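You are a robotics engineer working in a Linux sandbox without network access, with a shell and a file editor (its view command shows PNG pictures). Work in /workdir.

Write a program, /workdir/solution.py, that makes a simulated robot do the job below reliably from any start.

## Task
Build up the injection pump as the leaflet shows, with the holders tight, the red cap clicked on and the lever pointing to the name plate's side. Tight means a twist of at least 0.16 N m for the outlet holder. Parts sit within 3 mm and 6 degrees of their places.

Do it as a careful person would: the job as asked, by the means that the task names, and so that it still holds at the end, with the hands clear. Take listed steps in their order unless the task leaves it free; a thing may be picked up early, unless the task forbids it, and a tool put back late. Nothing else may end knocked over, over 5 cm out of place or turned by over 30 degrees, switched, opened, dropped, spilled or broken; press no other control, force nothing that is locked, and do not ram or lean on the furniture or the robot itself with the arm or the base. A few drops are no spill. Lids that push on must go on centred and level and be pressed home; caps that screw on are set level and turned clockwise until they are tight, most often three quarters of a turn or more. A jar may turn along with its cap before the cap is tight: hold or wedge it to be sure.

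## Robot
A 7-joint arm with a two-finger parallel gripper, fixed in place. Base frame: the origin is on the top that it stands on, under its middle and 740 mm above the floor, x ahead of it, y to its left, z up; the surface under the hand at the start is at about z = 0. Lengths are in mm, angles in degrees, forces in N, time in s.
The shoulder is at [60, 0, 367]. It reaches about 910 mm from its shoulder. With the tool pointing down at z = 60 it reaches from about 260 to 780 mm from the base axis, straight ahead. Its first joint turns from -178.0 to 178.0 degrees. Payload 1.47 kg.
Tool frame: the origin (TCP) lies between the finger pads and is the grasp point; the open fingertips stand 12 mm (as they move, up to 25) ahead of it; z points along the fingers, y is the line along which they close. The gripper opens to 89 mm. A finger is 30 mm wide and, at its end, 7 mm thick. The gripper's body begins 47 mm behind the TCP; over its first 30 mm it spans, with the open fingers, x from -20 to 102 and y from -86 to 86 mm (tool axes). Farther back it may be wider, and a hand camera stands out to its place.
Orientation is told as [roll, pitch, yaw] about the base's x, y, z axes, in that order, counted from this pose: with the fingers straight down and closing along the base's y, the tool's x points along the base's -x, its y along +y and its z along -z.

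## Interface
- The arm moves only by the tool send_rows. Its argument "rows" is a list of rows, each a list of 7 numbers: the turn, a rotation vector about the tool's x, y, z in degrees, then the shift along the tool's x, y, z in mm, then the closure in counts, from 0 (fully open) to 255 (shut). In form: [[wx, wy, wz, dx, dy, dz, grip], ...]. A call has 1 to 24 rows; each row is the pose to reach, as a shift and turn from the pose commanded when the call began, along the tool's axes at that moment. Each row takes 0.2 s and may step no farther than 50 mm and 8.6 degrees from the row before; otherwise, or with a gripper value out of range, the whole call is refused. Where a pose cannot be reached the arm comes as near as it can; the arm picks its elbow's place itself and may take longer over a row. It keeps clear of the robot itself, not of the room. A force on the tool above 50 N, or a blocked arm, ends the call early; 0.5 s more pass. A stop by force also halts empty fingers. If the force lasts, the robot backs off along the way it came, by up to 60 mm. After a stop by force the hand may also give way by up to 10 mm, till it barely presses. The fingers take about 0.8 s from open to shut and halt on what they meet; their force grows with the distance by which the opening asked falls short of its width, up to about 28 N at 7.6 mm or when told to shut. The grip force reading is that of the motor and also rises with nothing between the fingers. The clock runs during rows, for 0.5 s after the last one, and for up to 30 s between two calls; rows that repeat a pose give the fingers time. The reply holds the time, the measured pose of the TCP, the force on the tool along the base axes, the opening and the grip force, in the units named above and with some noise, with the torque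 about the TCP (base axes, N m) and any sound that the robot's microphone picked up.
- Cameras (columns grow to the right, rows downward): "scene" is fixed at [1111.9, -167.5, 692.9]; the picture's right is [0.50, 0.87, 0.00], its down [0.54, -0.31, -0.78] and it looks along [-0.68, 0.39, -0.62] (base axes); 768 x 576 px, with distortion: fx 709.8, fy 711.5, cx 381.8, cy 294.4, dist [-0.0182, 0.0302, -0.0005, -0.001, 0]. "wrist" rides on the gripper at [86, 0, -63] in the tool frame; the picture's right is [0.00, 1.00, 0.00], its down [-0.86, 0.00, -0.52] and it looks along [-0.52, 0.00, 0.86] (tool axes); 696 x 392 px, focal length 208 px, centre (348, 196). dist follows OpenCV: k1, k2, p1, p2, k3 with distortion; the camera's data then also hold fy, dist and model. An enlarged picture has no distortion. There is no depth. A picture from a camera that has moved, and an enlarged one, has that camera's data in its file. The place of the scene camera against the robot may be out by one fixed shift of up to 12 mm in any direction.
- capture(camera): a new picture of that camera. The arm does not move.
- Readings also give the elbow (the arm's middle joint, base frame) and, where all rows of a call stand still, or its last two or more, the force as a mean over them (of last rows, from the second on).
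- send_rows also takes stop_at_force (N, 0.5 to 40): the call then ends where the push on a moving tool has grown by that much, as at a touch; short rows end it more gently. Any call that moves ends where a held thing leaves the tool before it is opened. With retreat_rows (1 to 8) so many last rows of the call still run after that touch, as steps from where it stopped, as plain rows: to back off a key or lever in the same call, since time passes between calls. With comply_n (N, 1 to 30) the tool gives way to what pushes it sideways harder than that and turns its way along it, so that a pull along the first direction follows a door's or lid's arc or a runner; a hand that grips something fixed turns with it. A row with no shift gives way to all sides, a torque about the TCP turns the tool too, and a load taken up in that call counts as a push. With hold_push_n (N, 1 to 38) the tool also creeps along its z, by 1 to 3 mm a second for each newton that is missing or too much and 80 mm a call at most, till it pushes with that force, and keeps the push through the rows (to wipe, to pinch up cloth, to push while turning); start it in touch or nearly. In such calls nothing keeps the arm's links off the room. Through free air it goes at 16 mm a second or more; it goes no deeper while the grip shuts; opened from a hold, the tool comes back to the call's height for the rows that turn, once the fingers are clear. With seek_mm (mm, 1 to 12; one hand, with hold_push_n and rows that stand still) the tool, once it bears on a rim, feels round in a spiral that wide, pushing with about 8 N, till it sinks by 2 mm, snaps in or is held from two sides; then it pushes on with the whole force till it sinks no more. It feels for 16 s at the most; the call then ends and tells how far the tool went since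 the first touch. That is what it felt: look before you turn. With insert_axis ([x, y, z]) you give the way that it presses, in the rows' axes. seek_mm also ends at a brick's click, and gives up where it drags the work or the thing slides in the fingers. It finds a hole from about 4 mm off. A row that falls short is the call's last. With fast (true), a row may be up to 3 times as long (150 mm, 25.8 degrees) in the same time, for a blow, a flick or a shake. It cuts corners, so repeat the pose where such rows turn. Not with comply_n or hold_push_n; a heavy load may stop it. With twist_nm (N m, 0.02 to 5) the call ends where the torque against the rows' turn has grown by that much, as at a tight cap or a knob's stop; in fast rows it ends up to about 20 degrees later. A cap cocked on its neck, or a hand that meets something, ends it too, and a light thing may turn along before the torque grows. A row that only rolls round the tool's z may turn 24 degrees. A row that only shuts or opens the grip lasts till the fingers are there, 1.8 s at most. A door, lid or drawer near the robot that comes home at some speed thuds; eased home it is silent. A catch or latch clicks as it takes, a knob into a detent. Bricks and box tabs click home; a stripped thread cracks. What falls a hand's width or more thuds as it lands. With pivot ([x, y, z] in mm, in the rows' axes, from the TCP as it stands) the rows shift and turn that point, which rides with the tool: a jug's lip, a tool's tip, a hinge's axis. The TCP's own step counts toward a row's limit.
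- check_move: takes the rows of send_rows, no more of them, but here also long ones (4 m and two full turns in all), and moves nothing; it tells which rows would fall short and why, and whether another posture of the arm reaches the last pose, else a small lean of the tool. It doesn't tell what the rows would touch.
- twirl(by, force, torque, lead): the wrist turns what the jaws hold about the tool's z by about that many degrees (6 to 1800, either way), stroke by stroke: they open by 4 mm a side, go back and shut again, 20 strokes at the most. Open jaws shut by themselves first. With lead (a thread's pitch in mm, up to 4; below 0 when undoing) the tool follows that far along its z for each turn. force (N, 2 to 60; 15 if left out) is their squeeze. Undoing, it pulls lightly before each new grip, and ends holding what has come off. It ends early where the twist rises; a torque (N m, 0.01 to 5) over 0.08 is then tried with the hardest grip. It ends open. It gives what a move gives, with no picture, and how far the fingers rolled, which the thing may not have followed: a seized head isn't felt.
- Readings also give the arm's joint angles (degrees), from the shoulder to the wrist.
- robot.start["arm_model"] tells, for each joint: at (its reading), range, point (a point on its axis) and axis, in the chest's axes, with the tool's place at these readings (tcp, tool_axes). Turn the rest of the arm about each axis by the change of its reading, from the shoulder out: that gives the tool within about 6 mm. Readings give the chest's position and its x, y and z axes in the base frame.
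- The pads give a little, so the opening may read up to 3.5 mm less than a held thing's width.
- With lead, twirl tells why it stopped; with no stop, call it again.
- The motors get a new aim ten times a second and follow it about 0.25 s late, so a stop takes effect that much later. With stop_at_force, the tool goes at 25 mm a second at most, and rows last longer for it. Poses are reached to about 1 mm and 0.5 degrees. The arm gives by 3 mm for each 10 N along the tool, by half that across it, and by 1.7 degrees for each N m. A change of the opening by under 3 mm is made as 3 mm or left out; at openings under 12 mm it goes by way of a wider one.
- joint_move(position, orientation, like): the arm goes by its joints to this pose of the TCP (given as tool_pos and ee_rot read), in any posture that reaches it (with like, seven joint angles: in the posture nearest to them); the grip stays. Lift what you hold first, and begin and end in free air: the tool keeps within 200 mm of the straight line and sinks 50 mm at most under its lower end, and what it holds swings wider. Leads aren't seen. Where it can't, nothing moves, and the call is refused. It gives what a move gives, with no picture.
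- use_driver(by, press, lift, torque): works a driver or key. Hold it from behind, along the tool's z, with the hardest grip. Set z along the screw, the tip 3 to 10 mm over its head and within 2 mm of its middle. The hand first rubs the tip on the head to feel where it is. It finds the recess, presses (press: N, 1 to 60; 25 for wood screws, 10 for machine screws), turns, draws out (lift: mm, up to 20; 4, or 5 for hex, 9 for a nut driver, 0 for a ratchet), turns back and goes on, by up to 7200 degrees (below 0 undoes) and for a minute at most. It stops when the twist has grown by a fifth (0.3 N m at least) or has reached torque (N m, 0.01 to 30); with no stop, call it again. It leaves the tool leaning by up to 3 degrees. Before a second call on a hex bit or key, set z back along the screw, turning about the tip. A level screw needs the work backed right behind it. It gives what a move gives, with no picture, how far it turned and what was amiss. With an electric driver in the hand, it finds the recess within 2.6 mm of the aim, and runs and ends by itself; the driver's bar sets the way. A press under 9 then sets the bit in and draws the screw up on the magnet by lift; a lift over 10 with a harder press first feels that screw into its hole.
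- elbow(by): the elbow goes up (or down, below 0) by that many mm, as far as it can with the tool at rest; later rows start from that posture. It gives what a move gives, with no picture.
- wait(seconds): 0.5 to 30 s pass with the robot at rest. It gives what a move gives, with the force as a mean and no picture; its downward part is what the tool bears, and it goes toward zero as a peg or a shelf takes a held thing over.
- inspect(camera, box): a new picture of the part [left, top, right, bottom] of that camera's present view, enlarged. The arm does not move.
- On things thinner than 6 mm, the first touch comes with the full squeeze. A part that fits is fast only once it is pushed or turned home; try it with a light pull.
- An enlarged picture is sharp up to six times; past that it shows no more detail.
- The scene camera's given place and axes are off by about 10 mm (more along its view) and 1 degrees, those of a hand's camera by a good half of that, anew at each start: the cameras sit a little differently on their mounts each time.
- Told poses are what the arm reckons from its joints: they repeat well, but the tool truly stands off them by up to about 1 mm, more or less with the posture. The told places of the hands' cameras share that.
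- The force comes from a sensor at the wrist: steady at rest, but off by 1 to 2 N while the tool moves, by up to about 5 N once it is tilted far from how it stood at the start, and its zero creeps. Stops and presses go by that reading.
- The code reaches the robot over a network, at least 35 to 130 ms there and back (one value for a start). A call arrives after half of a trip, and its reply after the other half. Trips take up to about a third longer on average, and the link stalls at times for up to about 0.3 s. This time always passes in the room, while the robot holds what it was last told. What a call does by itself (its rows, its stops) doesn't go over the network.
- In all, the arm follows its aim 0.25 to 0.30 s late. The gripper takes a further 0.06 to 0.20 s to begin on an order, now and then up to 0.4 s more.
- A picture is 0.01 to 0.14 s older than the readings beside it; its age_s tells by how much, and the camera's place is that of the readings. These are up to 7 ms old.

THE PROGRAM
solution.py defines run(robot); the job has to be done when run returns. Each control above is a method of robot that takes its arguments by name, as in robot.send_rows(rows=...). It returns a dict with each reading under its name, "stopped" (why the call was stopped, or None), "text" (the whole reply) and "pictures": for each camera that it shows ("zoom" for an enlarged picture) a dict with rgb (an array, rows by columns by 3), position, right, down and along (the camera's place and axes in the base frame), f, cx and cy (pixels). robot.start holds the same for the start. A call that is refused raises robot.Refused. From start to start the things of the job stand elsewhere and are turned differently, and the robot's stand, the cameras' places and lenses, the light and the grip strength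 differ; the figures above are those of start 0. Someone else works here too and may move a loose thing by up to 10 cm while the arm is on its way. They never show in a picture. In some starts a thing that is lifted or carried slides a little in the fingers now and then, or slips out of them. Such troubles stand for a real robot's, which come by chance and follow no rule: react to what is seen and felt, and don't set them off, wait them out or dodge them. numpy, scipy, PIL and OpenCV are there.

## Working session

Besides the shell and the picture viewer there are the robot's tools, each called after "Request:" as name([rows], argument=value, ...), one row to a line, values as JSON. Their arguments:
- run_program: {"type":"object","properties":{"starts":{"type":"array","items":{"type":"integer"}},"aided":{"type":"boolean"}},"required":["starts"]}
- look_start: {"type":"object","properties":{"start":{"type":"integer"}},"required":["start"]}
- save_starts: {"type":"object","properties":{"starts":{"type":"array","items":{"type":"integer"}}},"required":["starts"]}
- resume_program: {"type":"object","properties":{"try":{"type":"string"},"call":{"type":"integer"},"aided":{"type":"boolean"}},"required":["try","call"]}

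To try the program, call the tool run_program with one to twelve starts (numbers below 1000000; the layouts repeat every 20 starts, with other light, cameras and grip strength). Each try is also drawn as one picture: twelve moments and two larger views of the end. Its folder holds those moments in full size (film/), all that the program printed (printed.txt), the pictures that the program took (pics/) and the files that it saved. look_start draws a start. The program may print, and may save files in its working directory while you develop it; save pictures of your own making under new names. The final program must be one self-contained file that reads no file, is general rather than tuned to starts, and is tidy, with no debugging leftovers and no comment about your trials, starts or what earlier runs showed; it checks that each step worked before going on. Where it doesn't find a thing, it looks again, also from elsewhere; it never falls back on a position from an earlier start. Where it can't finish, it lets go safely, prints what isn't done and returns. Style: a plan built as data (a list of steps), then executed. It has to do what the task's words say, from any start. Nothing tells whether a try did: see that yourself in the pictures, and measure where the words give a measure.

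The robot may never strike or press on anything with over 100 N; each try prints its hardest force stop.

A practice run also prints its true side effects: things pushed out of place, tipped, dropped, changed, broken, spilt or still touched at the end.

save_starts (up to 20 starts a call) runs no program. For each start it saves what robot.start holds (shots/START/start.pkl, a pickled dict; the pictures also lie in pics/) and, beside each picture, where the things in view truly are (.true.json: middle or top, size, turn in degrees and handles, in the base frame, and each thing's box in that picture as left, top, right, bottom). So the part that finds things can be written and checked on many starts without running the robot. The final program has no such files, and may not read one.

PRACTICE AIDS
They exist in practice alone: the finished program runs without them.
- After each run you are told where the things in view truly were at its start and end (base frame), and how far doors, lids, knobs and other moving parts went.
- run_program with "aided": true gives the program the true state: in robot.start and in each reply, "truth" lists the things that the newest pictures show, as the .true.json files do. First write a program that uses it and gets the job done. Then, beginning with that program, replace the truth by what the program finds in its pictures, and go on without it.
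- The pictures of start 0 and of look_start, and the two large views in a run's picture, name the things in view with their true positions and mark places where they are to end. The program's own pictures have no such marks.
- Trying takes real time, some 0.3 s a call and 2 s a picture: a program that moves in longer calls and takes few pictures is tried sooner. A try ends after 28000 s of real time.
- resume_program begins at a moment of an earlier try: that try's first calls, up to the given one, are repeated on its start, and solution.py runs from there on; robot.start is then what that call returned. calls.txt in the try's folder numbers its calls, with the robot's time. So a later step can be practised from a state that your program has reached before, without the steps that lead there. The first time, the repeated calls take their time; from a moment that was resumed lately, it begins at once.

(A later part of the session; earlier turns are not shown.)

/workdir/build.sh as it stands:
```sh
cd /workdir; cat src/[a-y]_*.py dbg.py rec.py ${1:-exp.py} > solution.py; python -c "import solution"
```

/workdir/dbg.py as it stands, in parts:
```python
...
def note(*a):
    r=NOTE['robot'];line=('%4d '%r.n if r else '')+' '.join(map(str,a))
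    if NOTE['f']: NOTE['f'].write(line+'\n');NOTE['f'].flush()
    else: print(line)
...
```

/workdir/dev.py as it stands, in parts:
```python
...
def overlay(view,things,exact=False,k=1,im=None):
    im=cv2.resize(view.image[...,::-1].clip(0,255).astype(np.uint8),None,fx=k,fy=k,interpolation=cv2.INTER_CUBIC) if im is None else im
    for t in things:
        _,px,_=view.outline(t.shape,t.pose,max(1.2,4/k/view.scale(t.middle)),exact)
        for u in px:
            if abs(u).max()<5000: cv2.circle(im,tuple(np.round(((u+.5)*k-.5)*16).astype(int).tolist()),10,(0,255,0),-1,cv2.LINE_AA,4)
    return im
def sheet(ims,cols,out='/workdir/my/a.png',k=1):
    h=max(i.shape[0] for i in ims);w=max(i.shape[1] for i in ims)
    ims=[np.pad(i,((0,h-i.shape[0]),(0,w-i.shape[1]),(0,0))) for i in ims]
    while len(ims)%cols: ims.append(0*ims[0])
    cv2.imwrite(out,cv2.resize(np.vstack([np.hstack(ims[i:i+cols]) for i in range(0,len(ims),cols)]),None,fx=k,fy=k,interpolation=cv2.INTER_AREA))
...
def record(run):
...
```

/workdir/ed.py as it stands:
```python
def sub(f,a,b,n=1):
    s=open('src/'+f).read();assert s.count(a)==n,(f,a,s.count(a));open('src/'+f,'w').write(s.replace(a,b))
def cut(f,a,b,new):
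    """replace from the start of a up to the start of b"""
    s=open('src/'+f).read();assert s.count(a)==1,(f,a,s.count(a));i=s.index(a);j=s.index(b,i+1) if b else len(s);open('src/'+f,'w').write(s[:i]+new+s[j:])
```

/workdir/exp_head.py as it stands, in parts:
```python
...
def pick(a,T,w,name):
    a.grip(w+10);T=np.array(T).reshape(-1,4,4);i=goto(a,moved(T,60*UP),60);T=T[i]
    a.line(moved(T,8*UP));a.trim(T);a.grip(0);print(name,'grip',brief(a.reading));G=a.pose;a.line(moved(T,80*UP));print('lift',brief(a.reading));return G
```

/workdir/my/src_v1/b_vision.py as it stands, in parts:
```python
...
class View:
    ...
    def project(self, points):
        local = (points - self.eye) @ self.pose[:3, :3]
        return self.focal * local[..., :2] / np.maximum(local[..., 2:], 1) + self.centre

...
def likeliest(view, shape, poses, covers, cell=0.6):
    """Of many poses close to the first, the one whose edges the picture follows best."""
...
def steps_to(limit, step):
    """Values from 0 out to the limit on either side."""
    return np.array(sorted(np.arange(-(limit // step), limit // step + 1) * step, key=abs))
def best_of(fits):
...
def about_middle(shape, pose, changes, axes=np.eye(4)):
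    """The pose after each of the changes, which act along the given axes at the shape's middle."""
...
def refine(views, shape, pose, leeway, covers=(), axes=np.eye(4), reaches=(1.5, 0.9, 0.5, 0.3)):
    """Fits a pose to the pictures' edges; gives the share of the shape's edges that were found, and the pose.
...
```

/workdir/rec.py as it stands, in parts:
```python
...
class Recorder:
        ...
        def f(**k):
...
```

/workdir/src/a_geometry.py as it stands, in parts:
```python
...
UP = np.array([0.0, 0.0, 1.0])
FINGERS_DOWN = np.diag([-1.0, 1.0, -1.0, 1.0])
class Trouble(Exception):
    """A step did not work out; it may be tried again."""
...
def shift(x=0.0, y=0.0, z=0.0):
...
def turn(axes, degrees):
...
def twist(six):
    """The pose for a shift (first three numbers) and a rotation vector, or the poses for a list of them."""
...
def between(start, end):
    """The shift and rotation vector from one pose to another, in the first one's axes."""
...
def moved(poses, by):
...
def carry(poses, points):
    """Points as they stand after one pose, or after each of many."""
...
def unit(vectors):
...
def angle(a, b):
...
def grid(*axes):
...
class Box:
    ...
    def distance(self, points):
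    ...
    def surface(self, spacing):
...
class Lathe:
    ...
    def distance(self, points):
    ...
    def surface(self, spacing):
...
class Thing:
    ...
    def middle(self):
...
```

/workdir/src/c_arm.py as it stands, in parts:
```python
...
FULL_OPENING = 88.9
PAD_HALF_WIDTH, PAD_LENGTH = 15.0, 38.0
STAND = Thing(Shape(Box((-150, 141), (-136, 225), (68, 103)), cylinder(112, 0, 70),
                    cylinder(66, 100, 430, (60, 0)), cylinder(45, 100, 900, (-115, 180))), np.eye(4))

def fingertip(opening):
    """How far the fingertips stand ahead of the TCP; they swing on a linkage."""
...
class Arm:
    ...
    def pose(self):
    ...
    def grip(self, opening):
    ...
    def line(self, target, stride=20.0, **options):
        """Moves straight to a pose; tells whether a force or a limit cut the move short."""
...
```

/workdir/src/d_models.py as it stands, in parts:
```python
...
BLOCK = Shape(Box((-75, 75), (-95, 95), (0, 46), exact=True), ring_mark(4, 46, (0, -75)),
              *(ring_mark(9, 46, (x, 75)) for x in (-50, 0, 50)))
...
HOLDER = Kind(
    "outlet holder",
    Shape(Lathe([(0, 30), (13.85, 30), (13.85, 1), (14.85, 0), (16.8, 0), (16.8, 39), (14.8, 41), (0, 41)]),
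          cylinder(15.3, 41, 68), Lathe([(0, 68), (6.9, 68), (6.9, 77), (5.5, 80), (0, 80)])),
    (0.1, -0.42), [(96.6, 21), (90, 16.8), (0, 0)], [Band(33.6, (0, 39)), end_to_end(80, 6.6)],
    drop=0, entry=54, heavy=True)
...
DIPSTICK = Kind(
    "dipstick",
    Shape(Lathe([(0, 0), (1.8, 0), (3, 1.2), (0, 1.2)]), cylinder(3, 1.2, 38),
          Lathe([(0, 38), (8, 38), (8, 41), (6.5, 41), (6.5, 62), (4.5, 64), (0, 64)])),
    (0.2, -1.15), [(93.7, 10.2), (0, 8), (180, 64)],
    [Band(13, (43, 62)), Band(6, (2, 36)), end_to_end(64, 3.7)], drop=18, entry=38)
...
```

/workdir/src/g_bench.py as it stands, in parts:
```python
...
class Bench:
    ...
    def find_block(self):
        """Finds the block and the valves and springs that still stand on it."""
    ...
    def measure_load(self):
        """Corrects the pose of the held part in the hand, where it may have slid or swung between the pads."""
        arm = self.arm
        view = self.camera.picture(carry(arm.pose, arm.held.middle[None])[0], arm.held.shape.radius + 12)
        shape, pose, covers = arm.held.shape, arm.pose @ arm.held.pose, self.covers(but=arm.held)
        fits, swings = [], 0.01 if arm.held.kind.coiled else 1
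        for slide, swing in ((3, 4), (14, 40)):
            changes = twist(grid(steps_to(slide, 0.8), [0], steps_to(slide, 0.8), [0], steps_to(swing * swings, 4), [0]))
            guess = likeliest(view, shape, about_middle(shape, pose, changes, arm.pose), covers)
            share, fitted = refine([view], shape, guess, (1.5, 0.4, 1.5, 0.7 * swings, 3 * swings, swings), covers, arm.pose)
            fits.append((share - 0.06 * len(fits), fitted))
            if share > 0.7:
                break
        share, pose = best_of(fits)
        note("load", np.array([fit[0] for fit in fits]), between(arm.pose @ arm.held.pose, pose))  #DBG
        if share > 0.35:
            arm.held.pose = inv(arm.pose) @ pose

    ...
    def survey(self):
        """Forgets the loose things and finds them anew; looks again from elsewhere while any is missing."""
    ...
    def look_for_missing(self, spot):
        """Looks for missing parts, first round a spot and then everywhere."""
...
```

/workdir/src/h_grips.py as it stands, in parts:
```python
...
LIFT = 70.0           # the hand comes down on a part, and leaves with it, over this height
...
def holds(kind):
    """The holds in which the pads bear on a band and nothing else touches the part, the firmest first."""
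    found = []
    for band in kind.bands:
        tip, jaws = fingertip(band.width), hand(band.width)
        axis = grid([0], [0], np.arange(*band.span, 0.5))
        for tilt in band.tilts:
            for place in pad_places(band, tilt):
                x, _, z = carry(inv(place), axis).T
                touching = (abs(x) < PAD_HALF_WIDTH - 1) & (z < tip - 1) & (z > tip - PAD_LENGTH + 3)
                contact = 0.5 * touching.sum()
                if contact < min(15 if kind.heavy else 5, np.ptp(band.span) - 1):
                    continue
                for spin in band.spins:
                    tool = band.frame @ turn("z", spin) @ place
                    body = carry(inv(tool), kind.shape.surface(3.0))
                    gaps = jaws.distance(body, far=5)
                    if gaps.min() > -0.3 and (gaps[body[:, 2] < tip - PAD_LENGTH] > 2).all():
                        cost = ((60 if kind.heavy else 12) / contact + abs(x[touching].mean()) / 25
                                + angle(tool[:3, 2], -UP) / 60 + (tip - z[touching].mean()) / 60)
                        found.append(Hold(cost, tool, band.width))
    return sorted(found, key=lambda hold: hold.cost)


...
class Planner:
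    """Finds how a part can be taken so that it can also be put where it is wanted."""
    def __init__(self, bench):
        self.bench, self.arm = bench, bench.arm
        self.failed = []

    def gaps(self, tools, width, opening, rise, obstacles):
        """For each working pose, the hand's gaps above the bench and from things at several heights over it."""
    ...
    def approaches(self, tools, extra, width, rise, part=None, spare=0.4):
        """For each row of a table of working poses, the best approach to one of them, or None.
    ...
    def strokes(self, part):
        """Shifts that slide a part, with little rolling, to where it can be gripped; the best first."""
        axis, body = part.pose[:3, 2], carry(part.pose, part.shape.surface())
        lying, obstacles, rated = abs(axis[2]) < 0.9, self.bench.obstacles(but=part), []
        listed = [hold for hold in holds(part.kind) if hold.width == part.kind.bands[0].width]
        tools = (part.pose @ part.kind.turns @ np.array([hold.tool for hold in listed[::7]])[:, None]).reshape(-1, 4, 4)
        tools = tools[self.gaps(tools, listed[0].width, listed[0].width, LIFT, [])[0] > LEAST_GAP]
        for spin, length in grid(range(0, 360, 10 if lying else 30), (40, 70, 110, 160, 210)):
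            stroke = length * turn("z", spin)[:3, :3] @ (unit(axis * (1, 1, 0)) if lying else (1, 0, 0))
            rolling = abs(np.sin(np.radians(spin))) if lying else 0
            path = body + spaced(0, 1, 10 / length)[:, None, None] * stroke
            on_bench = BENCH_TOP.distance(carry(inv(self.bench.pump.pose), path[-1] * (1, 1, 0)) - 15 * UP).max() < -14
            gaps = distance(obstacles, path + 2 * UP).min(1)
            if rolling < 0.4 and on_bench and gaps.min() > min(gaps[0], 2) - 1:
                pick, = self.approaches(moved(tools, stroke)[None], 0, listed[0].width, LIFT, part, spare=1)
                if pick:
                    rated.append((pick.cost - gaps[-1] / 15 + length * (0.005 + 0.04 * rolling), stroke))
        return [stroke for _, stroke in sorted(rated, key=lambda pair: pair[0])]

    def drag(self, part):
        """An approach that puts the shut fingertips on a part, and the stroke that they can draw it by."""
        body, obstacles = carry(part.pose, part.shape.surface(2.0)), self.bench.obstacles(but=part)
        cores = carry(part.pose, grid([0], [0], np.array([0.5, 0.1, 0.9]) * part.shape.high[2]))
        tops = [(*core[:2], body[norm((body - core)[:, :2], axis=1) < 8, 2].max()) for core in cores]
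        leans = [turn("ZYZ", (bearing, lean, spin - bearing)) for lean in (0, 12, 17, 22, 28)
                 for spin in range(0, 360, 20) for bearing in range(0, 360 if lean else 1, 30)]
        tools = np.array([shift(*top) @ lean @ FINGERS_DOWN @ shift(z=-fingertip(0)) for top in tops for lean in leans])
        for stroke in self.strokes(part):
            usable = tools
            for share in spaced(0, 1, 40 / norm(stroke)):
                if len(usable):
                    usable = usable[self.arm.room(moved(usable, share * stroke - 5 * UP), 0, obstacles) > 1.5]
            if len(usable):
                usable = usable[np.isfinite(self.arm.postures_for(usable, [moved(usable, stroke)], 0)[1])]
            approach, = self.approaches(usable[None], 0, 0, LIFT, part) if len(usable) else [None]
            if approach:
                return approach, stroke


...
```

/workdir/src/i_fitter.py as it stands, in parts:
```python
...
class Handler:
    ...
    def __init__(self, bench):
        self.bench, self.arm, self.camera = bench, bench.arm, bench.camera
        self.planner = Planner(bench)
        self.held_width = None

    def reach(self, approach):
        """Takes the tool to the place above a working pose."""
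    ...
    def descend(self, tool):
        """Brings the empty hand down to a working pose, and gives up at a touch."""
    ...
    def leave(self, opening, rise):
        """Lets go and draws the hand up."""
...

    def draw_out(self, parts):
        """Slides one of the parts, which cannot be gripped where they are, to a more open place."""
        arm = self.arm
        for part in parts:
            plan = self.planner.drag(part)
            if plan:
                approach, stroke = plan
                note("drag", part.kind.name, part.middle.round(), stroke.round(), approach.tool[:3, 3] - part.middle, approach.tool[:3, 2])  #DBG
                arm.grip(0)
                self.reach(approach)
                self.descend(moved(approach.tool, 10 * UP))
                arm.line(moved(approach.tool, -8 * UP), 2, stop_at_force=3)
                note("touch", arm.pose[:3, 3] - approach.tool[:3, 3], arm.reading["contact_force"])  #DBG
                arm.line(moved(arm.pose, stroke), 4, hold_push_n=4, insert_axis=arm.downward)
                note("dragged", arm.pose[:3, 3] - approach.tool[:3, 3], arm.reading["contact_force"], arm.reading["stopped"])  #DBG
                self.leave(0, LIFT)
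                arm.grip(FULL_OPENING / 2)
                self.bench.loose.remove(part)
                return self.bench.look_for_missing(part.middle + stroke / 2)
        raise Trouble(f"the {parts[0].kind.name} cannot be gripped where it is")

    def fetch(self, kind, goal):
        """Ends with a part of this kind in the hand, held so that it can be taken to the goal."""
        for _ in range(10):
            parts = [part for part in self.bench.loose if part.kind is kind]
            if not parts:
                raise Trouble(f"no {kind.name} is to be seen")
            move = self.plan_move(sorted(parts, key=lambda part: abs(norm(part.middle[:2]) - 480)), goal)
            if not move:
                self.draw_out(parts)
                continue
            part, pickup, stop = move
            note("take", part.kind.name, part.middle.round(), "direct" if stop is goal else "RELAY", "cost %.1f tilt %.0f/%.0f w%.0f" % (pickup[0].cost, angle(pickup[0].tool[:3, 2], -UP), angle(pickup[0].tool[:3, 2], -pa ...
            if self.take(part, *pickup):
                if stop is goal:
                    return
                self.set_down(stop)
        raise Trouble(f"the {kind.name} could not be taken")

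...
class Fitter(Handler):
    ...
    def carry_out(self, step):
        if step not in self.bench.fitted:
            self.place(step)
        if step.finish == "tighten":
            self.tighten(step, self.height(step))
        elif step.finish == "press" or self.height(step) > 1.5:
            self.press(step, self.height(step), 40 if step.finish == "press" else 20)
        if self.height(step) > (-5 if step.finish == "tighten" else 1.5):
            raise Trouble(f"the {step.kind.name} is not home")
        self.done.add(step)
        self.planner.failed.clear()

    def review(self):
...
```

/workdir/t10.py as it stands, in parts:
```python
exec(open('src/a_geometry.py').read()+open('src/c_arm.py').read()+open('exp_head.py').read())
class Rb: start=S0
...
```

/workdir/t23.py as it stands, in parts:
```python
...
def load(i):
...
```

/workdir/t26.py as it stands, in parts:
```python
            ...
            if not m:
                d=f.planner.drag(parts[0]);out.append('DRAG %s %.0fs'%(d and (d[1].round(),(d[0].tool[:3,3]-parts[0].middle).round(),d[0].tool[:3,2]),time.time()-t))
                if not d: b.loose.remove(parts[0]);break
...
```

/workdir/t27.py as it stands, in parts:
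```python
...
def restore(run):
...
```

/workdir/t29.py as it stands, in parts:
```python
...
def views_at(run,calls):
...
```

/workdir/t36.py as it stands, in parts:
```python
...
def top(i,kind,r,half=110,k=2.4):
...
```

Request:
run_program(starts=[2,5,10,11])

```text
start 2: the program ran to its end; ended at 1233 s after 615 calls; force stops 0; side effects: none; picture: runs/022_start2/film.png
truly, at the start (base frame, mm): pumping element middle [639.0, 413.0, 26.0], turned -31.0 degrees; delivery valve middle [620.0, 318.0, 53.0], turned -3.0 degrees; delivery spring middle [618.0, 268.0, 57.0], turned -3.0 degrees; pumping element middle [616.0, 89.0, 26.0], turned -78.0 degrees; delivery valve middle [670.0, 316.0, 53.0], turned -3.0 degrees; delivery spring middle [668.0, 266.0, 57.0], turned -3.0 degrees; pumping element middle [442.0, 433.0, 26.0], turned 47.0 degrees; delivery valve middle [720.0, 313.0, 53.0], turned -3.0 degrees; delivery spring middle [718.0, 263.0, 57.0], turned -3.0 degrees; dipstick middle [763.0, 271.0, 8.0], turned -21.0 degrees; speed lever middle [337.0, 209.0, 8.0], turned -156.0 degrees; outlet holder middle [449.0, 131.0, 17.0], turned -142.0 degrees; outlet holder middle [508.0, 140.0, 17.0], turned 40.0 degrees; outlet holder middle [725.0, 114.0, 17.0], turned 169.0 degrees; breather cap middle [552.0, 229.0, 10.0], turned -147.0 degrees
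truly, at the end (base frame, mm): dipstick middle [278.0, 325.0, 60.0], turned -64.0 degrees; speed lever middle [519.0, 285.0, 79.0], turned 4.0 degrees; outlet holder middle [332.0, 325.0, 133.0], turned -157.0 degrees; outlet holder middle [390.0, 325.0, 133.0], turned -73.0 degrees; outlet holder middle [448.0, 325.0, 133.0], turned -58.0 degrees; breather cap middle [518.0, 345.0, 81.0], turned 108.0 degrees; pump parts block middle [669.0, 291.0, 27.0], turned -3.0 degrees; leaflet middle [445.0, 576.0, 133.0], turned 4.0 degrees; pump nut middle [105.0, 300.0, 90.0], turned 0.0 degrees
The pump is built up.

start 5: the program ran to its end; ended at 3423 s after 1322 calls; force stops 0; side effects: none; picture: runs/022_start5/film.png
truly, at the start (base frame, mm): pumping element middle [806.0, 289.0, 26.0], turned 149.0 degrees; delivery valve middle [640.0, 277.0, 53.0], turned 1.0 degrees; delivery spring middle [641.0, 227.0, 57.0], turned 1.0 degrees; pumping element middle [568.0, -32.0, 26.0], turned -48.0 degrees; delivery valve middle [690.0, 278.0, 53.0], turned 1.0 degrees; delivery spring middle [691.0, 228.0, 57.0], turned 1.0 degrees; pumping element middle [495.0, 175.0, 26.0], turned -179.0 degrees; delivery valve middle [740.0, 279.0, 53.0], turned 1.0 degrees; delivery spring middle [741.0, 229.0, 57.0], turned 1.0 degrees; dipstick middle [471.0, 86.0, 8.0], turned -67.0 degrees; speed lever middle [553.0, 214.0, 8.0], turned -39.0 degrees; outlet holder middle [419.0, 105.0, 17.0], turned -68.0 degrees; outlet holder middle [478.0, 46.0, 17.0], turned 168.0 degrees; outlet holder middle [458.0, 354.0, 17.0], turned 124.0 degrees; breather cap middle [619.0, 95.0, 10.0], turned 38.0 degrees
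truly, at the end (base frame, mm): dipstick middle [278.0, 275.0, 60.0], turned 50.0 degrees; speed lever middle [518.0, 235.0, 79.0], turned -1.0 degrees; outlet holder middle [390.0, 275.0, 133.0], turned -88.0 degrees; outlet holder middle [332.0, 275.0, 133.0], turned -83.0 degrees; outlet holder middle [448.0, 275.0, 133.0], turned -11.0 degrees; breather cap middle [518.0, 295.0, 81.0], turned 52.0 degrees; leaflet middle [510.0, 500.0, 133.0], turned 0.0 degrees; pump parts block middle [691.0, 253.0, 27.0], turned 1.0 degrees
outlet holder 3: the outlet holder could not be taken
outlet holder 3: the outlet holder could not be taken
outlet holder 3: the outlet holder could not be taken
The pump is built up.

start 10: the program ran to its end; ended at 1344 s after 671 calls; force stops 0; side effects: none; picture: runs/022_start10/film.png
truly, at the start (base frame, mm): pumping element middle [254.0, 526.0, 26.0], turned -141.0 degrees; delivery valve middle [219.0, 669.0, 53.0], turned 49.0 degrees; delivery spring middle [257.0, 637.0, 57.0], turned 49.0 degrees; pumping element middle [305.0, 346.0, 26.0], turned -101.0 degrees; delivery valve middle [252.0, 707.0, 53.0], turned 49.0 degrees; delivery spring middle [290.0, 675.0, 57.0], turned 49.0 degrees; pumping element middle [141.0, 650.0, 26.0], turned -157.0 degrees; delivery valve middle [284.0, 745.0, 53.0], turned 49.0 degrees; delivery spring middle [322.0, 713.0, 57.0], turned 49.0 degrees; dipstick middle [362.0, 732.0, 8.0], turned 58.0 degrees; speed lever middle [221.0, 431.0, 8.0], turned -50.0 degrees; outlet holder middle [72.0, 366.0, 17.0], turned 64.0 degrees; outlet holder middle [179.0, 305.0, 17.0], turned 111.0 degrees; outlet holder middle [431.0, 526.0, 17.0], turned 39.0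 degrees; breather cap middle [-127.0, 326.0, 10.0], turned 150.0 degrees
truly, at the end (base frame, mm): dipstick middle [362.0, 732.0, 8.0], turned 58.0 degrees; speed lever middle [129.0, 533.0, 79.0], turned 45.0 degrees; outlet holder middle [-30.0, 429.0, 133.0], turned -35.0 degrees; outlet holder middle [11.0, 470.0, 133.0], turned -29.0 degrees; outlet holder middle [52.0, 511.0, 133.0], turned 32.0 degrees; breather cap middle [87.0, 575.0, 81.0], turned 30.0 degrees; leaflet middle [-120.0, 685.0, 133.0], turned 54.0 degrees; pump nut middle [-173.0, 251.0, 90.0], turned 45.0 degrees; pump end plate middle [-216.0, 209.0, 81.0], turned 45.0 degrees
dipstick: the dipstick cannot be gripped where it is
dipstick: the dipstick cannot be gripped where it is
dipstick: the dipstick cannot be gripped where it is
dipstick: the dipstick cannot be gripped where it is
dipstick: the dipstick cannot be gripped where it is
dipstick: the dipstick cannot be gripped where it is
Not done: dipstick.

start 11: the program ran to its end; ended at 1414 s after 735 calls; force stops 0; side effects: none; picture: runs/022_start11/film.png
truly, at the start (base frame, mm): pumping element middle [205.0, 165.0, 26.0], turned -1.0 degrees; delivery valve middle [518.0, 335.0, 53.0], turned 6.0 degrees; delivery spring middle [523.0, 285.0, 57.0], turned 6.0 degrees; pumping element middle [386.0, 221.0, 26.0], turned -57.0 degrees; delivery valve middle [568.0, 340.0, 53.0], turned 6.0 degrees; delivery spring middle [573.0, 291.0, 57.0], turned 6.0 degrees; pumping element middle [695.0, 320.0, 26.0], turned 178.0 degrees; delivery valve middle [617.0, 346.0, 53.0], turned 6.0 degrees; delivery spring middle [623.0, 296.0, 57.0], turned 6.0 degrees; dipstick middle [557.0,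 140.0, 8.0], turned 159.0 degrees; speed lever middle [496.0, 61.0, 8.0], turned 165.0 degrees; outlet holder middle [410.0, 98.0, 17.0], turned 39.0 degrees; outlet holder middle [201.0, 76.0, 17.0], turned 168.0 degrees; outlet holder middle [167.0, 250.0, 17.0], turned 158.0 degrees; breather cap middle [298.0, 195.0, 10.0], turned -1.0 degrees; pump parts block middle [570.0, 316.0, 27.0], turned 6.0 degrees
truly, at the end (base frame, mm): dipstick middle [178.0, 325.0, 60.0], turned 80.0 degrees; speed lever middle [419.0, 285.0, 79.0], turned 3.0 degrees; outlet holder middle [232.0, 325.0, 133.0], turned 136.0 degrees; outlet holder middle [290.0, 325.0, 133.0], turned -119.0 degrees; outlet holder middle [348.0, 325.0, 133.0], turned -27.0 degrees; breather cap middle [418.0, 345.0, 81.0], turned -90.0 degrees; pump parts block middle [570.0, 315.0, 27.0], turned 6.0 degrees; leaflet middle [432.0, 560.0, 133.0], turned -8.0 degrees; pump nut middle [5.0, 300.0, 90.0], turned 0.0 degrees
pumping element 1: the arm was stopped on its way: the held thing left the tool; the commanded pose is now the measured one
outlet holder 1: the outlet holder is not in its seat
The pump is built up.
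```

```bash
cd /workdir; grep -E "drag|touch|TROUBLE|RELAY|refused|seek|not col" runs/022_start2/log.txt | cut -c1-150; echo; awk '/== outlet holder 3/{on=1} on' runs/022_start5/log.txt | grep -E "drag|touch|TROUBLE|RELAY|refused|examine|take" | cut -c1-150 | (head -16; echo ...; tail -12)
```

```text
 224 seek stopped in row 6: it sank and bears again, or is held from two sides; the commanded pose is now the measured one [-0.61 -0.5  -0.32]
 383 refused [ 44.  36. -26. 110.   8.  58. 153.] [ 14.  15.  -0. 135.  81.  78.  31.]
 444 seek None [-0.16 -0.21 -0.78]
 543 drag dipstick [763. 272.   8.] [  -4. -110.    0.] [ 6.09 17.42 28.39] [ 0.15  0.25 -0.96]
 554 touch [ 0.12 -0.08 -4.4 ] [0.4, 1.2, 0.2]
 555 dragged [  -2.48 -108.88   -1.1 ] [1.8, 3.1, 3.9] None

 420 drag outlet holder [459. 355.  16.] [-208.   32.    0.] [-6.22  3.59 41.08] [ 0.25 -0.15 -0.96]
 427 touch [-0.71  0.25 -0.13] [0.2, -0.2, 1.0]
 428 dragged [-208.21   32.15  -29.03] [2.1, 0.2, 2.9] None
 437 examine outlet holder [458. 355.  16.] 96 -> ('outlet holder', '96', array([ 0.9, -0.9, -0. ]))
 437 drag outlet holder [459. 354.  16.] [-208.   32.    0.] [-6.22  3.59 41.09] [ 0.25 -0.15 -0.96]
 446 touch [0.47 0.16 0.22] [0.5, -0.3, 0.9]
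 447 dragged [-207.43   32.46  -28.98] [1.8, -0.2, 3.1] None
 456 examine outlet holder [456. 354.  16.] 96 -> ('outlet holder', '96', array([ 0.9, -0.3, -0. ]))
 456 drag outlet holder [457. 353.  16.] [-207.   34.    0.] [-4.42  2.55 41.68] [ 0.18 -0.1  -0.98]
 461 touch [ 0.12  0.84 -0.15] [0.1, -0.2, 1.3]
 462 dragged [-206.18   34.44  -30.35] [3.4, -0.8, 5.2] None
 471 examine outlet holder [457. 354.  16.] 96 -> ('outlet holder', '96', array([ 0.1, -0.6, -0. ]))
 471 drag outlet holder [457. 353.  16.] [-207.   34.    0.] [-4.42  2.55 41.66] [ 0.18 -0.1  -0.98]
 480 touch [ 0.37  0.64 -0.08] [-0.3, -0.1, 1.2]
 481 dragged [-206.03   35.94  -30.08] [2.0, -0.4, 3.6] None
 490 examine outlet holder [457. 354.  16.] 97 -> ('outlet holder', '96', array([-0.1, -1.2, -0.1]))
...
1123 dragged [-204.6    36.63  -30.25] [2.1, -2.5, 6.7] None
1132 examine outlet holder [456. 354.  16.] 96 -> ('outlet holder', '96', array([ 0.1, -0.4, -0. ]))
1132 drag outlet holder [456. 354.  16.] [110.  -0.   0.] [ 0.    5.11 41.67] [-0.   -0.21 -0.98]
1143 touch [-0.44  0.88  0.25] [-1.2, -0.6, 1.2]
1144 dragged [110.96   0.18  -1.45] [-0.3, -0.3, 2.9] None
1153 examine outlet holder [551. 352.  16.] 97 -> ('outlet holder', '96', array([ 0.6, -0.6,  0.2]))
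1153 take outlet holder [552. 352.  16.] direct cost 7.5 tilt 6/90 w34
1196 take lever [554. 215.   8.] direct cost 5.5 tilt 15/15 w22
1219 take red cap [620.  95.   9.] direct cost 2.8 tilt 0/0 w29
1260 take dipstick [471.  86.   8.] direct cost 7.5 tilt 34/60 w13
1274 refused [  6.  -6. -16. 161. -74. -16.  46.] [ 44. -18.  -2. 147. -44.  47. -16.]
1274 refused [  6.  -6. -16. 161. -74. -16.  46.] [ 25. -12.  -9. 154. -59.  15.  15.]
```

```bash
cd /workdir; cp runs/022_start10/bench.pkl my/bench10.pkl; cp runs/022_start2/bench.pkl my/bench2.pkl; cp runs/022_start5/bench.pkl my/bench5.pkl; grep -B9 -A9 "TROUBLE the outlet" runs/022_start11/log.txt | cut -c1-140; grep -B4 "TROUBLE the arm" runs/022_start11/log.txt | cut -c1-140; ls runs/022_start5/state*; python - <<'E'
from t36 import *
sheet([top(10,DIPSTICK,817,130,2)],1)
b=load(10);b.loose=[p for p in b.loose if p.kind is DIPSTICK];print(Planner(b).strokes(b.loose[0]),inv(b.pump.pose)@b.loose[0].pose, inv(b.pump.pose)@b.block.pose)
E
cat > body.py <<'E'
    part=[p for p in b.loose if p.kind is HOLDER][0]
    f.planner.strokes=lambda part:[np.array([-208.,32,0])]
    approach,stroke=f.planner.drag(part);a.grip(0);f.reach(approach);f.descend(moved(approach.tool,10*UP));a.line(moved(approach.tool,-8*UP),2,stop_at_force=12)
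    for i in range(3):
        a.line(moved(a.pose,stroke/8),3,hold_push_n=14,insert_axis=a.downward);print(a.pose[:3,3]-approach.tool[:3,3],a.reading['contact_force'])
    f.leave(0,70);robot.capture(camera='wrist')
E
```

```text
 420 load [0.27 0.53] [-7.42 -0.15  0.01 -0.17 -4.58 -0.05]
 421 bring 1.8 tilt 51 [ 85.  17.   1. 125. -38.  79. 153.]
 424 load [0.7] [ 0.46 -0.06  0.54 -0.04 -0.36  0.  ]
 425 pump 0.47 [ 0.1   0.81 -0.31 -0.01  0.02 -0.  ]
 430 lower stopped in row 19: the force o [-0.91  0.49 17.44] [-0.9, -0.3, -2.1]
 431 seek stopped in row 6: it sank and bears again, or is held from two sides; the commanded pose is now the measured one [-2.18 -0.12  0.4
 433 load [0.71] [ 0.4  -0.35  0.11 -0.24  1.05  0.1 ]
 437 pump 0.44 [ 0.44  0.81 -0.56 -0.01  0.01 -0.03]
 438 seated 0.28 [ 0.29 -0.62  6.68 -0.14 -0.73 -0.01]
 438 TROUBLE the outlet holder is not in its seat
 442 pump 0.14 [-0.33  0.21  0.29  0.    0.01 -0.02]
 443 seated 0.20 [-0.35  0.12  2.   -0.03  0.15  0.  ]
 443 not coloured
 446 pump 0.32 [-0.45  0.68 -0.11 -0.   -0.01 -0.  ]
 447 seated 0.85 [-0.45  1.26 -0.64  0.65 -0.23  0.  ]
 450 pump 0.54 [ 0.11  0.39  0.55  0.   -0.01  0.06]
 451 seated 0.16 [-0.28  0.09  7.96  0.13  0.36 -0.  ]
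 452 pump 0.56 [ 0.14  0.43  0.54 -0.   -0.    0.05]
 453 seated 0.80 [ 0.17  0.53  0.56  1.2  -0.11  0.  ]
 105 take pumping element [387. 220.  26.] direct cost 3.1 tilt 0/0 w23
 109 measure 0.85 [-0.19  1.47 -0.25  0.41 -0.52 -0.03]
 115 grip 23 22.7 [ 0.22  0.06 -0.29 -0.37 -0.1  -0.07]
 116 bring 1.6 tilt 0 [ 57.  -7.   5. 148.   0.  38. 137.]
 117 TROUBLE the arm was stopped on its way: the held thing left the tool; the commanded pose is now the measured one
runs/022_start5/state1048.pkl
runs/022_start5/state105.pkl
runs/022_start5/state1196.pkl
runs/022_start5/state1219.pkl
runs/022_start5/state1260.pkl
runs/022_start5/state128.pkl
runs/022_start5/state153.pkl
runs/022_start5/state181.pkl
runs/022_start5/state207.pkl
runs/022_start5/state229.pkl
runs/022_start5/state251.pkl
runs/022_start5/state278.pkl
runs/022_start5/state302.pkl
runs/022_start5/state325.pkl
runs/022_start5/state369.pkl
runs/022_start5/state420.pkl
runs/022_start5/state629.pkl
runs/022_start5/state833.pkl
10 dipstick [361.84 732.46   8.16] [ 0.84 -0.53 -0.06] [817] gap 8.584275005477366
[] [[ -0.01   0.98   0.22 427.06]
 [  0.06   0.22  -0.97 -32.04]
 [ -1.     0.    -0.06  10.15]
 [  0.     0.     0.     1.  ]] [[  1.    -0.07   0.   340.18]
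 [  0.07   1.     0.   -28.03]
 [ -0.    -0.     1.    -0.09]
 [  0.     0.     0.     1.  ]]
```

View /workdir/my/a.png

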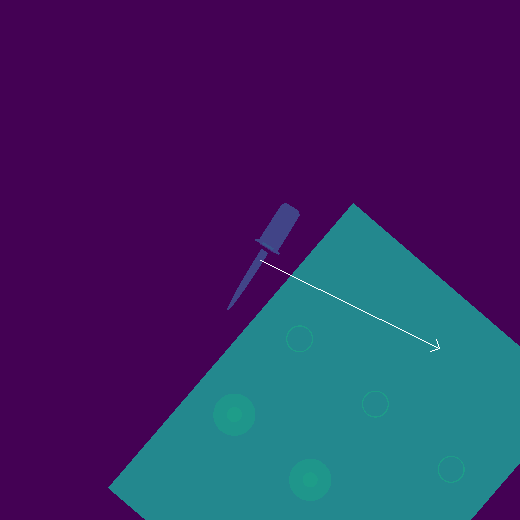

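```bash
cd /workdir; python res.py 022_start5 state420 body.py; python - <<'E'
from t27 import *
ims=[]
for run in ('022_start10','022_start2','022_start5'):
    b,V=restore(run);L=[l.split() for l in open('runs/%s/log.txt'%run)];c=[int(l[0]) for l in L if l[1]=='block'][0]
    v=[v for v in V if v.call==c-1][0];im=overlay(v,[])
    for x in (440,460,480):
        for u in v.project(carry(b.pump.pose,grid([x],range(-300,300,8),[0]))): cv2.circle(im,tuple(u.round().astype(int).tolist()),1,(0,255,0),-1)
    ims.append(im)
sheet(ims,3,k=.8)
E
```

```text
(no output)
```

View /workdir/my/a.png

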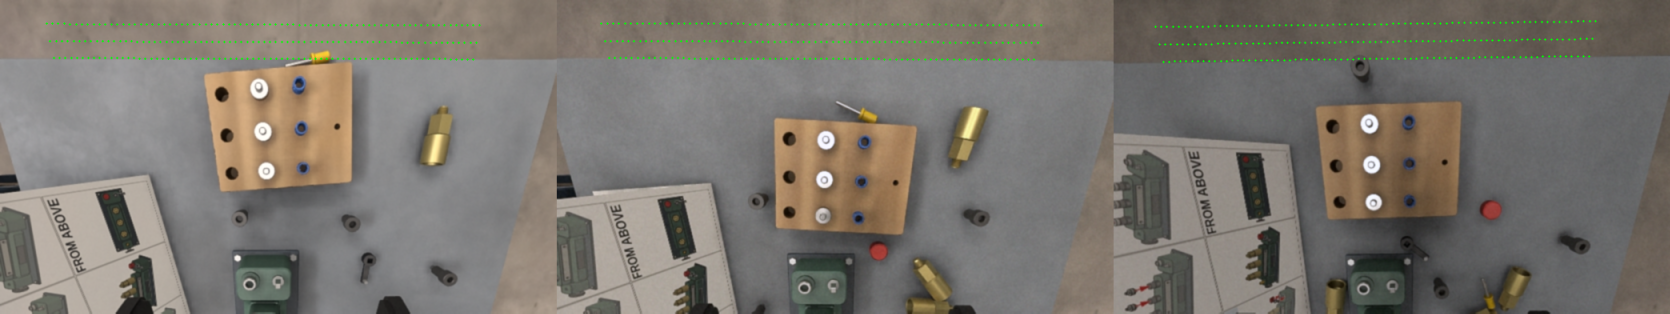

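Request:
resume_program(try="022_start5", call=420)

```text
start 5: the program ran to its end; ended at 856 s after 16 calls; force stops 0; side effects: none; picture: runs/023_start5/film.png
truly, at the start (base frame, mm): pumping element middle [806.0, 289.0, 26.0], turned 149.0 degrees; delivery valve middle [640.0, 277.0, 53.0], turned 1.0 degrees; delivery spring middle [641.0, 227.0, 57.0], turned 1.0 degrees; pumping element middle [568.0, -32.0, 26.0], turned -48.0 degrees; delivery valve middle [690.0, 278.0, 53.0], turned 1.0 degrees; delivery spring middle [691.0, 228.0, 57.0], turned 1.0 degrees; pumping element middle [495.0, 175.0, 26.0], turned -179.0 degrees; delivery valve middle [740.0, 279.0, 53.0], turned 1.0 degrees; delivery spring middle [741.0, 229.0, 57.0], turned 1.0 degrees; dipstick middle [471.0, 86.0, 8.0], turned -67.0 degrees; speed lever middle [553.0, 214.0, 8.0], turned -39.0 degrees; outlet holder middle [419.0, 105.0, 17.0], turned -68.0 degrees; outlet holder middle [478.0, 46.0, 17.0], turned 168.0 degrees; outlet holder middle [458.0, 354.0, 17.0], turned 124.0 degrees; breather cap middle [619.0, 95.0, 10.0], turned 38.0 degrees
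truly, at the end (base frame, mm): pumping element middle [448.0, 275.0, 95.0], turned 50.0 degrees; delivery valve middle [448.0, 275.0, 128.0], turned 132.0 degrees; delivery spring middle [447.0, 276.0, 144.0], turned 18.0 degrees; dipstick middle [471.0, 86.0, 8.0], turned -67.0 degrees; speed lever middle [553.0, 214.0, 8.0], turned -39.0 degrees; outlet holder middle [390.0, 275.0, 133.0], turned -88.0 degrees; outlet holder middle [332.0, 275.0, 133.0], turned -83.0 degrees; outlet holder middle [390.0, 365.0, 17.0], turned 93.0 degrees; breather cap middle [619.0, 95.0, 10.0], turned 38.0 degrees; leaflet middle [510.0, 500.0, 133.0], turned 0.0 degrees; pump nut middle [105.0, 250.0, 90.0], turned 0.0 degrees; pump parts block middle [691.0, 253.0, 27.0], turned 1.0 degrees; pump end plate middle [45.0, 250.0, 81.0], turned 0.0 degrees; pump nut middle [-15.0, 250.0, 90.0], turned 0.0 degrees; leaflet middle [-45.0, 489.0, 133.0], turned 0.0 degrees
[-16.61  11.05  -2.63] [6.6, 0.6, 11.7]
[-43.01  15.25  -2.73] [6.5, 1.0, 12.4]
[-74.11  20.05  -3.13] [-0.7, -0.8, 16.5]
```

```bash
cd /workdir; grep "== dipstick" runs/022_start10/log.txt | head -1; cat > body.py <<'E'
    top=b.block.pose@shift(z=46+fingertip(0));stroke=-40*b.block.pose[:3,0]
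    tools=np.array([top@turn('y',-lean)@turn('z',s)@FINGERS_DOWN for lean in (0,10) for s in range(0,360,30)])
    approach,=f.planner.approaches(tools[None],0,0,70,b.block);a.grip(0);f.reach(approach);f.descend(moved(approach.tool,10*UP));a.line(moved(approach.tool,-12*UP),2,stop_at_force=20)
    for i in range(4):
        a.line(moved(a.pose,stroke/4),2,hold_push_n=25,insert_axis=a.downward);print(a.pose[:3,3]-approach.tool[:3,3],a.reading['contact_force'])
    f.leave(0,70);p=b.block.pose;b.find_block();print(between(p,b.block.pose))
E
n=$(grep "== dipstick" runs/022_start10/log.txt | head -1 | awk '{print $1}'); python res.py 022_start10 state$n body.py; echo $n
```

```text
 529 == dipstick t=1092
529
```

Request:
resume_program(try="022_start10", call=529)

```text
start 10: the program ran to its end; ended at 1117 s after 19 calls; force stops 0; side effects: none; picture: runs/024_start10/film.png
truly, at the start (base frame, mm): pumping element middle [254.0, 526.0, 26.0], turned -141.0 degrees; delivery valve middle [219.0, 669.0, 53.0], turned 49.0 degrees; delivery spring middle [257.0, 637.0, 57.0], turned 49.0 degrees; pumping element middle [305.0, 346.0, 26.0], turned -101.0 degrees; delivery valve middle [252.0, 707.0, 53.0], turned 49.0 degrees; delivery spring middle [290.0, 675.0, 57.0], turned 49.0 degrees; pumping element middle [141.0, 650.0, 26.0], turned -157.0 degrees; delivery valve middle [284.0, 745.0, 53.0], turned 49.0 degrees; delivery spring middle [322.0, 713.0, 57.0], turned 49.0 degrees; dipstick middle [362.0, 732.0, 8.0], turned 58.0 degrees; speed lever middle [221.0, 431.0, 8.0], turned -50.0 degrees; outlet holder middle [72.0, 366.0, 17.0], turned 64.0 degrees; outlet holder middle [179.0, 305.0, 17.0], turned 111.0 degrees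; outlet holder middle [431.0, 526.0, 17.0], turned 39.0 degrees; breather cap middle [-127.0, 326.0, 10.0], turned 150.0 degrees
truly, at the end (base frame, mm): dipstick middle [362.0, 732.0, 8.0], turned 58.0 degrees; speed lever middle [129.0, 533.0, 79.0], turned 45.0 degrees; outlet holder middle [-30.0, 429.0, 133.0], turned -35.0 degrees; outlet holder middle [11.0, 470.0, 133.0], turned -29.0 degrees; outlet holder middle [52.0, 511.0, 133.0], turned 30.0 degrees; breather cap middle [87.0, 575.0, 81.0], turned 30.0 degrees; pump parts block middle [249.0, 662.0, 27.0], turned 41.0 degrees; leaflet middle [-120.0, 685.0, 133.0], turned 54.0 degrees
[-0.7   0.38 -0.29] [2.7, -0.1, 23.0]
[-2.3  -1.72 -0.39] [8.6, 10.5, 22.7]
[-13.1   -7.22  -0.49] [4.8, 11.6, 24.0]
[-20.8  -17.32  -0.39] [2.4, 5.4, 25.4]
[-36.87  -2.5   -0.     0.    -0.01  -7.86]
```

```bash
cd /workdir; python - <<'E'
from t29 import *
ims=[(255*(v.image[...,::-1].clip(0,255)/255)**.8).astype(np.uint8) for v in views_at('022_start11',[424,433,437,442])];sheet(ims,2,k=.8)
rec=record('022_start11')
for i in range(429,439):
    n,k,r=rec[i]
    if 'tool_pos' in r: print(i,n,np.round(r['tool_pos'],1),r['contact_force'],r['grip_width'],str(r['stopped'])[:50],[l for l in r['text'].split('\n') if 'heard' in l])
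E
awk '$1>=405 && $1<=420 || $1>453 && $1<500' runs/022_start11/log.txt | grep -vE "pump|seated|not col" | cut -c1-140
```

```text
429 send_rows [228.4 332.  185.7] [-1.0, -0.2, -2.0] 33.5 None []
430 send_rows [227.5 332.  144.9] [-0.9, -0.3, -2.1] 33.5 stopped in row 19: the force on the tool changed b []
431 send_rows [226.5 331.8 127.9] [-0.9, 0.2, 0.7] 33.5 stopped in row 6: it sank and bears again, or is h []
432 wait [226.5 331.8 127.9] [-0.8, 0.1, 0.4] 33.5 None []
434 send_rows [226.5 331.8 127.9] [-1.0, -0.2, 0.2] 45.1 None []
435 send_rows [226.3 330.9 203.9] [-1.0, -0.3, 0.1] 45.1 None []
436 wait [226.3 330.8 203.8] [-0.7, -0.2, 0.0] 45.1 None []
 408 grip 33.6 33.5 [ 0.16 -0.24 -0.23 -0.06 -0.14 -0.09]
 409 bring 2.1 tilt 60 [ 87.  18.   5. 129. -50.  81. 153.]
 414 load [0.69 0.63] [ 5.73 -1.22  1.12 -1.08 -4.33  0.25]
 417 lower stopped in row 12: the force o [-0.05  0.84 34.98] [-0.9, -0.5, -2.0]
 418 seek stopped in row 6: it sank and bears again, or is held from two sides; the commanded pose is now the measured one [ 3.73 -2.59 16.1
 420 load [0.27 0.53] [-7.42 -0.15  0.01 -0.17 -4.58 -0.05]
 470 == outlet holder 1 t=669
 477 twirl None 930.0 6 [0.01, -0.11, -0.01]
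 478 twirl the twist at the wrist rose to the torque asked for 489.0 5 [0.04, -0.04, 0.0]
 483 == outlet holder 2 t=792
 483 take outlet holder [202.  75.  16.] direct cost 8.8 tilt 16/90 w34
 489 measure 0.63 [ 0.39  0.58  0.06  0.05 -0.17  0.01]
 495 grip 33.6 33.2 [-0.34  0.26 -0.42  0.    0.09  0.  ]
 496 bring 4.1 tilt 90 [ 15.  20.   5. 167. 124.  93.  -7.]
 497 refused [ 15.  19.  46. 154. 133. -34. -64.] [ 22. -13.  31. 159.  88.   1.   7.]
```

View /workdir/my/a.png

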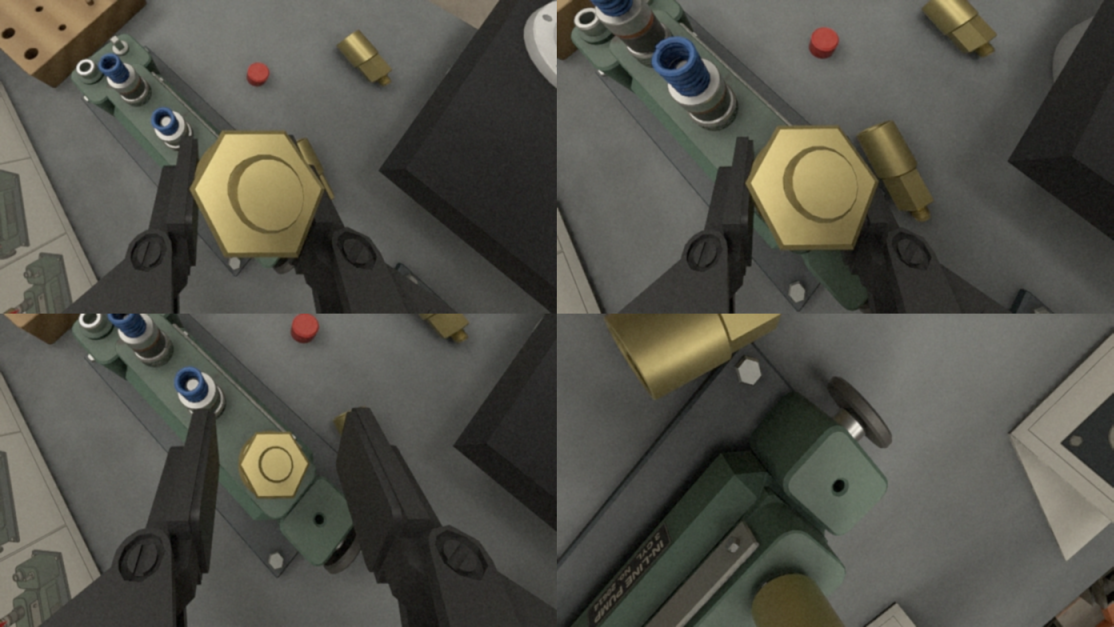

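```bash
cd /workdir; python - <<'E'
from ed import *
h='h_grips.py';i='i_fitter.py';g='g_bench.py'
sub(h,'''                        cost = ((60 if kind.heavy else 12) / contact + abs(x[touching].mean()) / 25
                                + angle(tool[:3, 2], -UP) / 60 + (tip - z[touching].mean()) / 60)
''','''                        end_on = max(0, 1 - angle(tool[:3] @ (*EYE, 1) - kind.shape.middle, UP) / 30)
                        cost = ((60 if kind.heavy else 12) / contact + abs(x[touching].mean()) / 25 + 2.5 * end_on
                                + angle(tool[:3, 2], -UP) / 60 + (tip - z[touching].mean()) / 60)
''')
sub('c_arm.py','PAD_HALF_WIDTH, PAD_LENGTH = 15.0, 38.0\n','PAD_HALF_WIDTH, PAD_LENGTH = 15.0, 38.0\nEYE = (86, 0, -63)  # the wrist camera, in the tool\'s axes\n')
cut(g,'        fits, swings = [], 0.01','        share, pose = best_of(fits)','''        fits, swings = [], 0.01 if arm.held.kind.coiled else 1
        for slide, swing, doubt in ((0, 0, 0), (3, 4, 0.08), (14, 40, 0.14)):
            changes = twist(grid(steps_to(slide, 0.8), [0], steps_to(slide, 0.8), [0], steps_to(swing * swings, 4), [0]))
            guess = likeliest(view, shape, about_middle(shape, pose, changes, arm.pose), covers)
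            share, fitted = refine([view], shape, guess, (1.2, 0.4, 1.2, 0.5 * swings, 2 * swings, swings), covers, arm.pose)
            fits.append((share - doubt, fitted))
            if share > 0.72:
                break
''')
sub(g,'''        if share > 0.35:
            arm.held''','''        if share > 0.3:
            arm.held''')
sub(h,'        self.failed = []\n','        self.failed, self.slid = [], []\n')
sub(h,'''                    rated.append((pick.cost - gaps[-1] / 15 + length * (0.005 + 0.04 * rolling), stroke))
''','''                    repeats = sum(angle(stroke, earlier) < 30 for earlier in self.slid)
                    rated.append((pick.cost + repeats - gaps[-1] / 15 + length * (0.005 + 0.04 * rolling), stroke))
''')
sub(h,'''    def drag(self, part):
        """An approach that puts the shut fingertips on a part, and the stroke that they can draw it by."""
        body, obstacles = carry(part.pose, part.shape.surface(2.0)), self.bench.obstacles(but=part)
        cores = carry(part.pose, grid([0], [0], np.array([0.5, 0.1, 0.9]) * part.shape.high[2]))
''','''    def block_strokes(self, part):
        """Short shifts that slide the block away from a part close beside it."""
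        block = self.bench.block
        place = carry(inv(block.pose), part.middle[None])[0]
        away = block.pose[:3, :3] @ (np.clip(place, BLOCK.low, BLOCK.high) - place) * (1, 1, 0)
        others = [thing for thing in self.bench.obstacles(but=block) if thing is not part and thing.middle[2] > 0
                  and not (thing.kind and thing.middle[2] > BLOCK.high[2])]
        strokes = [length * unit(away) for length in (36, 24) if 1 < norm(away) < 60]
        return [stroke for stroke in strokes if distance(others, carry(block.pose, BLOCK.surface()) + stroke).min() > 8]

    def drag(self, thing, strokes):
        """An approach that puts the shut fingertips on a thing, and the first of the strokes that they can make."""
        body, obstacles = carry(thing.pose, thing.shape.surface(2.0)), self.bench.obstacles(but=thing)
        cores = carry(thing.pose, grid([0], [0], np.array([0.5, 0.1, 0.9]) * thing.shape.high[2]))
''')
sub(h,' if thing is not part and thing.middle[2] > 0\n                  and not (thing.kind and thing.middle[2] > BLOCK.high[2])]','\n                  if thing is not part and not (thing.kind and thing.middle[2] > BLOCK.high[2])]')
sub(h,'for stroke in self.strokes(part):','for stroke in strokes:')
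sub(h,'self.approaches(usable[None], 0, 0, LIFT, part) if len(usable)','self.approaches(usable[None], 0, 0, LIFT, thing) if len(usable)')
cut(i,'    def draw_out(','    def fetch(','''    def slide(self, thing, strokes, force):
        """Slides a thing along the bench under the shut fingertips; tells whether there was a way."""
        arm, plan = self.arm, self.planner.drag(thing, strokes)
        if plan:
            approach, stroke = plan
            note("drag", thing.kind and thing.kind.name, thing.middle.round(), stroke.round(), approach.tool[:3, 3] - thing.middle, approach.tool[:3, 2])  #DBG
            self.planner.slid.append(stroke)
            arm.grip(0)
            self.reach(approach)
            self.descend(moved(approach.tool, 10 * UP))
            arm.line(moved(approach.tool, -12 * UP), 2, stop_at_force=0.8 * force)
            arm.line(moved(arm.pose, stroke), 2, hold_push_n=force, insert_axis=arm.downward)
            note("dragged", arm.pose[:3, 3] - approach.tool[:3, 3], arm.reading["contact_force"], arm.reading["stopped"])  #DBG
            self.leave(0, LIFT)
            arm.grip(FULL_OPENING / 2)
        return bool(plan)

    def make_room(self, parts):
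        """Frees one of the parts, which cannot be gripped where they are. The block is moved once at most."""
        for part in parts:
            if not self.block_moved and self.slide(self.bench.block, self.planner.block_strokes(part), 25):
                self.block_moved = True
                return self.bench.survey()
            if self.slide(part, self.planner.strokes(part), 14 if part.kind.heavy else 5):
                self.bench.loose.remove(part)
                return self.bench.look_for_missing(part.middle + self.planner.slid[-1] / 2)
        raise Trouble(f"the {parts[0].kind.name} cannot be gripped where it is")

''')
sub(i,'self.draw_out(parts)','self.make_room(parts)')
sub(i,'        self.held_width = None\n','        self.held_width, self.block_moved = None, False\n')
sub(i,'        self.planner.failed.clear()\n','        self.planner = Planner(self.bench)\n')
E
python - <<'E'
s=open('/workdir/t26.py').read()
s=s.replace("d=f.planner.drag(parts[0]);","""d=None if f.block_moved else f.planner.drag(b.block,f.planner.block_strokes(parts[0]))
                if d: out.append('BLOCK %s'%d[1].round());b.block.pose=moved(b.block.pose,d[1]);f.block_moved=True;continue
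                d=f.planner.drag(parts[0],f.planner.strokes(parts[0]));""")
open('/workdir/t26.py','w').write(s)
E
export OMP_NUM_THREADS=1; (timeout 570 python t26.py 2 10 9 > my/o1 2>&1 & timeout 570 python t26.py 5 11 > my/o2 2>&1; wait); cat my/o1 my/o2 | cut -c1-500
```

```text
2 holder 8.9 26/75 w34 13s | holder 7.1 22/75 w34 14s | holder 6.8 36/60 w34 21s | lever 4.7 15/15 w22 5s | BLOCK [-36.   2.  -0.] | pstick 11.6 19/75 w13 59s
10 holder 7.0 21/75 w34 15s | holder 7.0 21/75 w34 15s | holder 7.0 22/75 w34 14s | lever 4.5 15/15 w22 2s | BLOCK [-23. -27.   0.] | RELAY pstick 7.1 25/93 w64 77s | pstick 8.0 64/30 w13 95s
9 holder 6.6 36/60 w34 18s | holder 6.9 22/75 w34 15s | holder 6.9 21/75 w34 9s | lever 4.4 15/15 w22 2s | pstick 6.8 64/30 w13 16s
5 holder 7.2 36/60 w34 19s | holder 7.5 21/75 w34 16s | DRAG (array([-208.,   32.,    0.]), array([-6.,  4., 41.]), array([ 0.25, -0.15, -0.96])) 117s | holder 7.9 21/75 w34 125s | lever 6.3 15/15 w22 4s | pstick 8.4 34/60 w13 20s
11 holder 6.7 36/60 w34 16s | holder 9.2 7/90 w34 9s | RELAY holder 7.8 27/120 w34 23s | holder 7.0 37/60 w34 42s | lever 4.8 15/15 w22 2s | pstick 8.6 34/60 w13 11s
```

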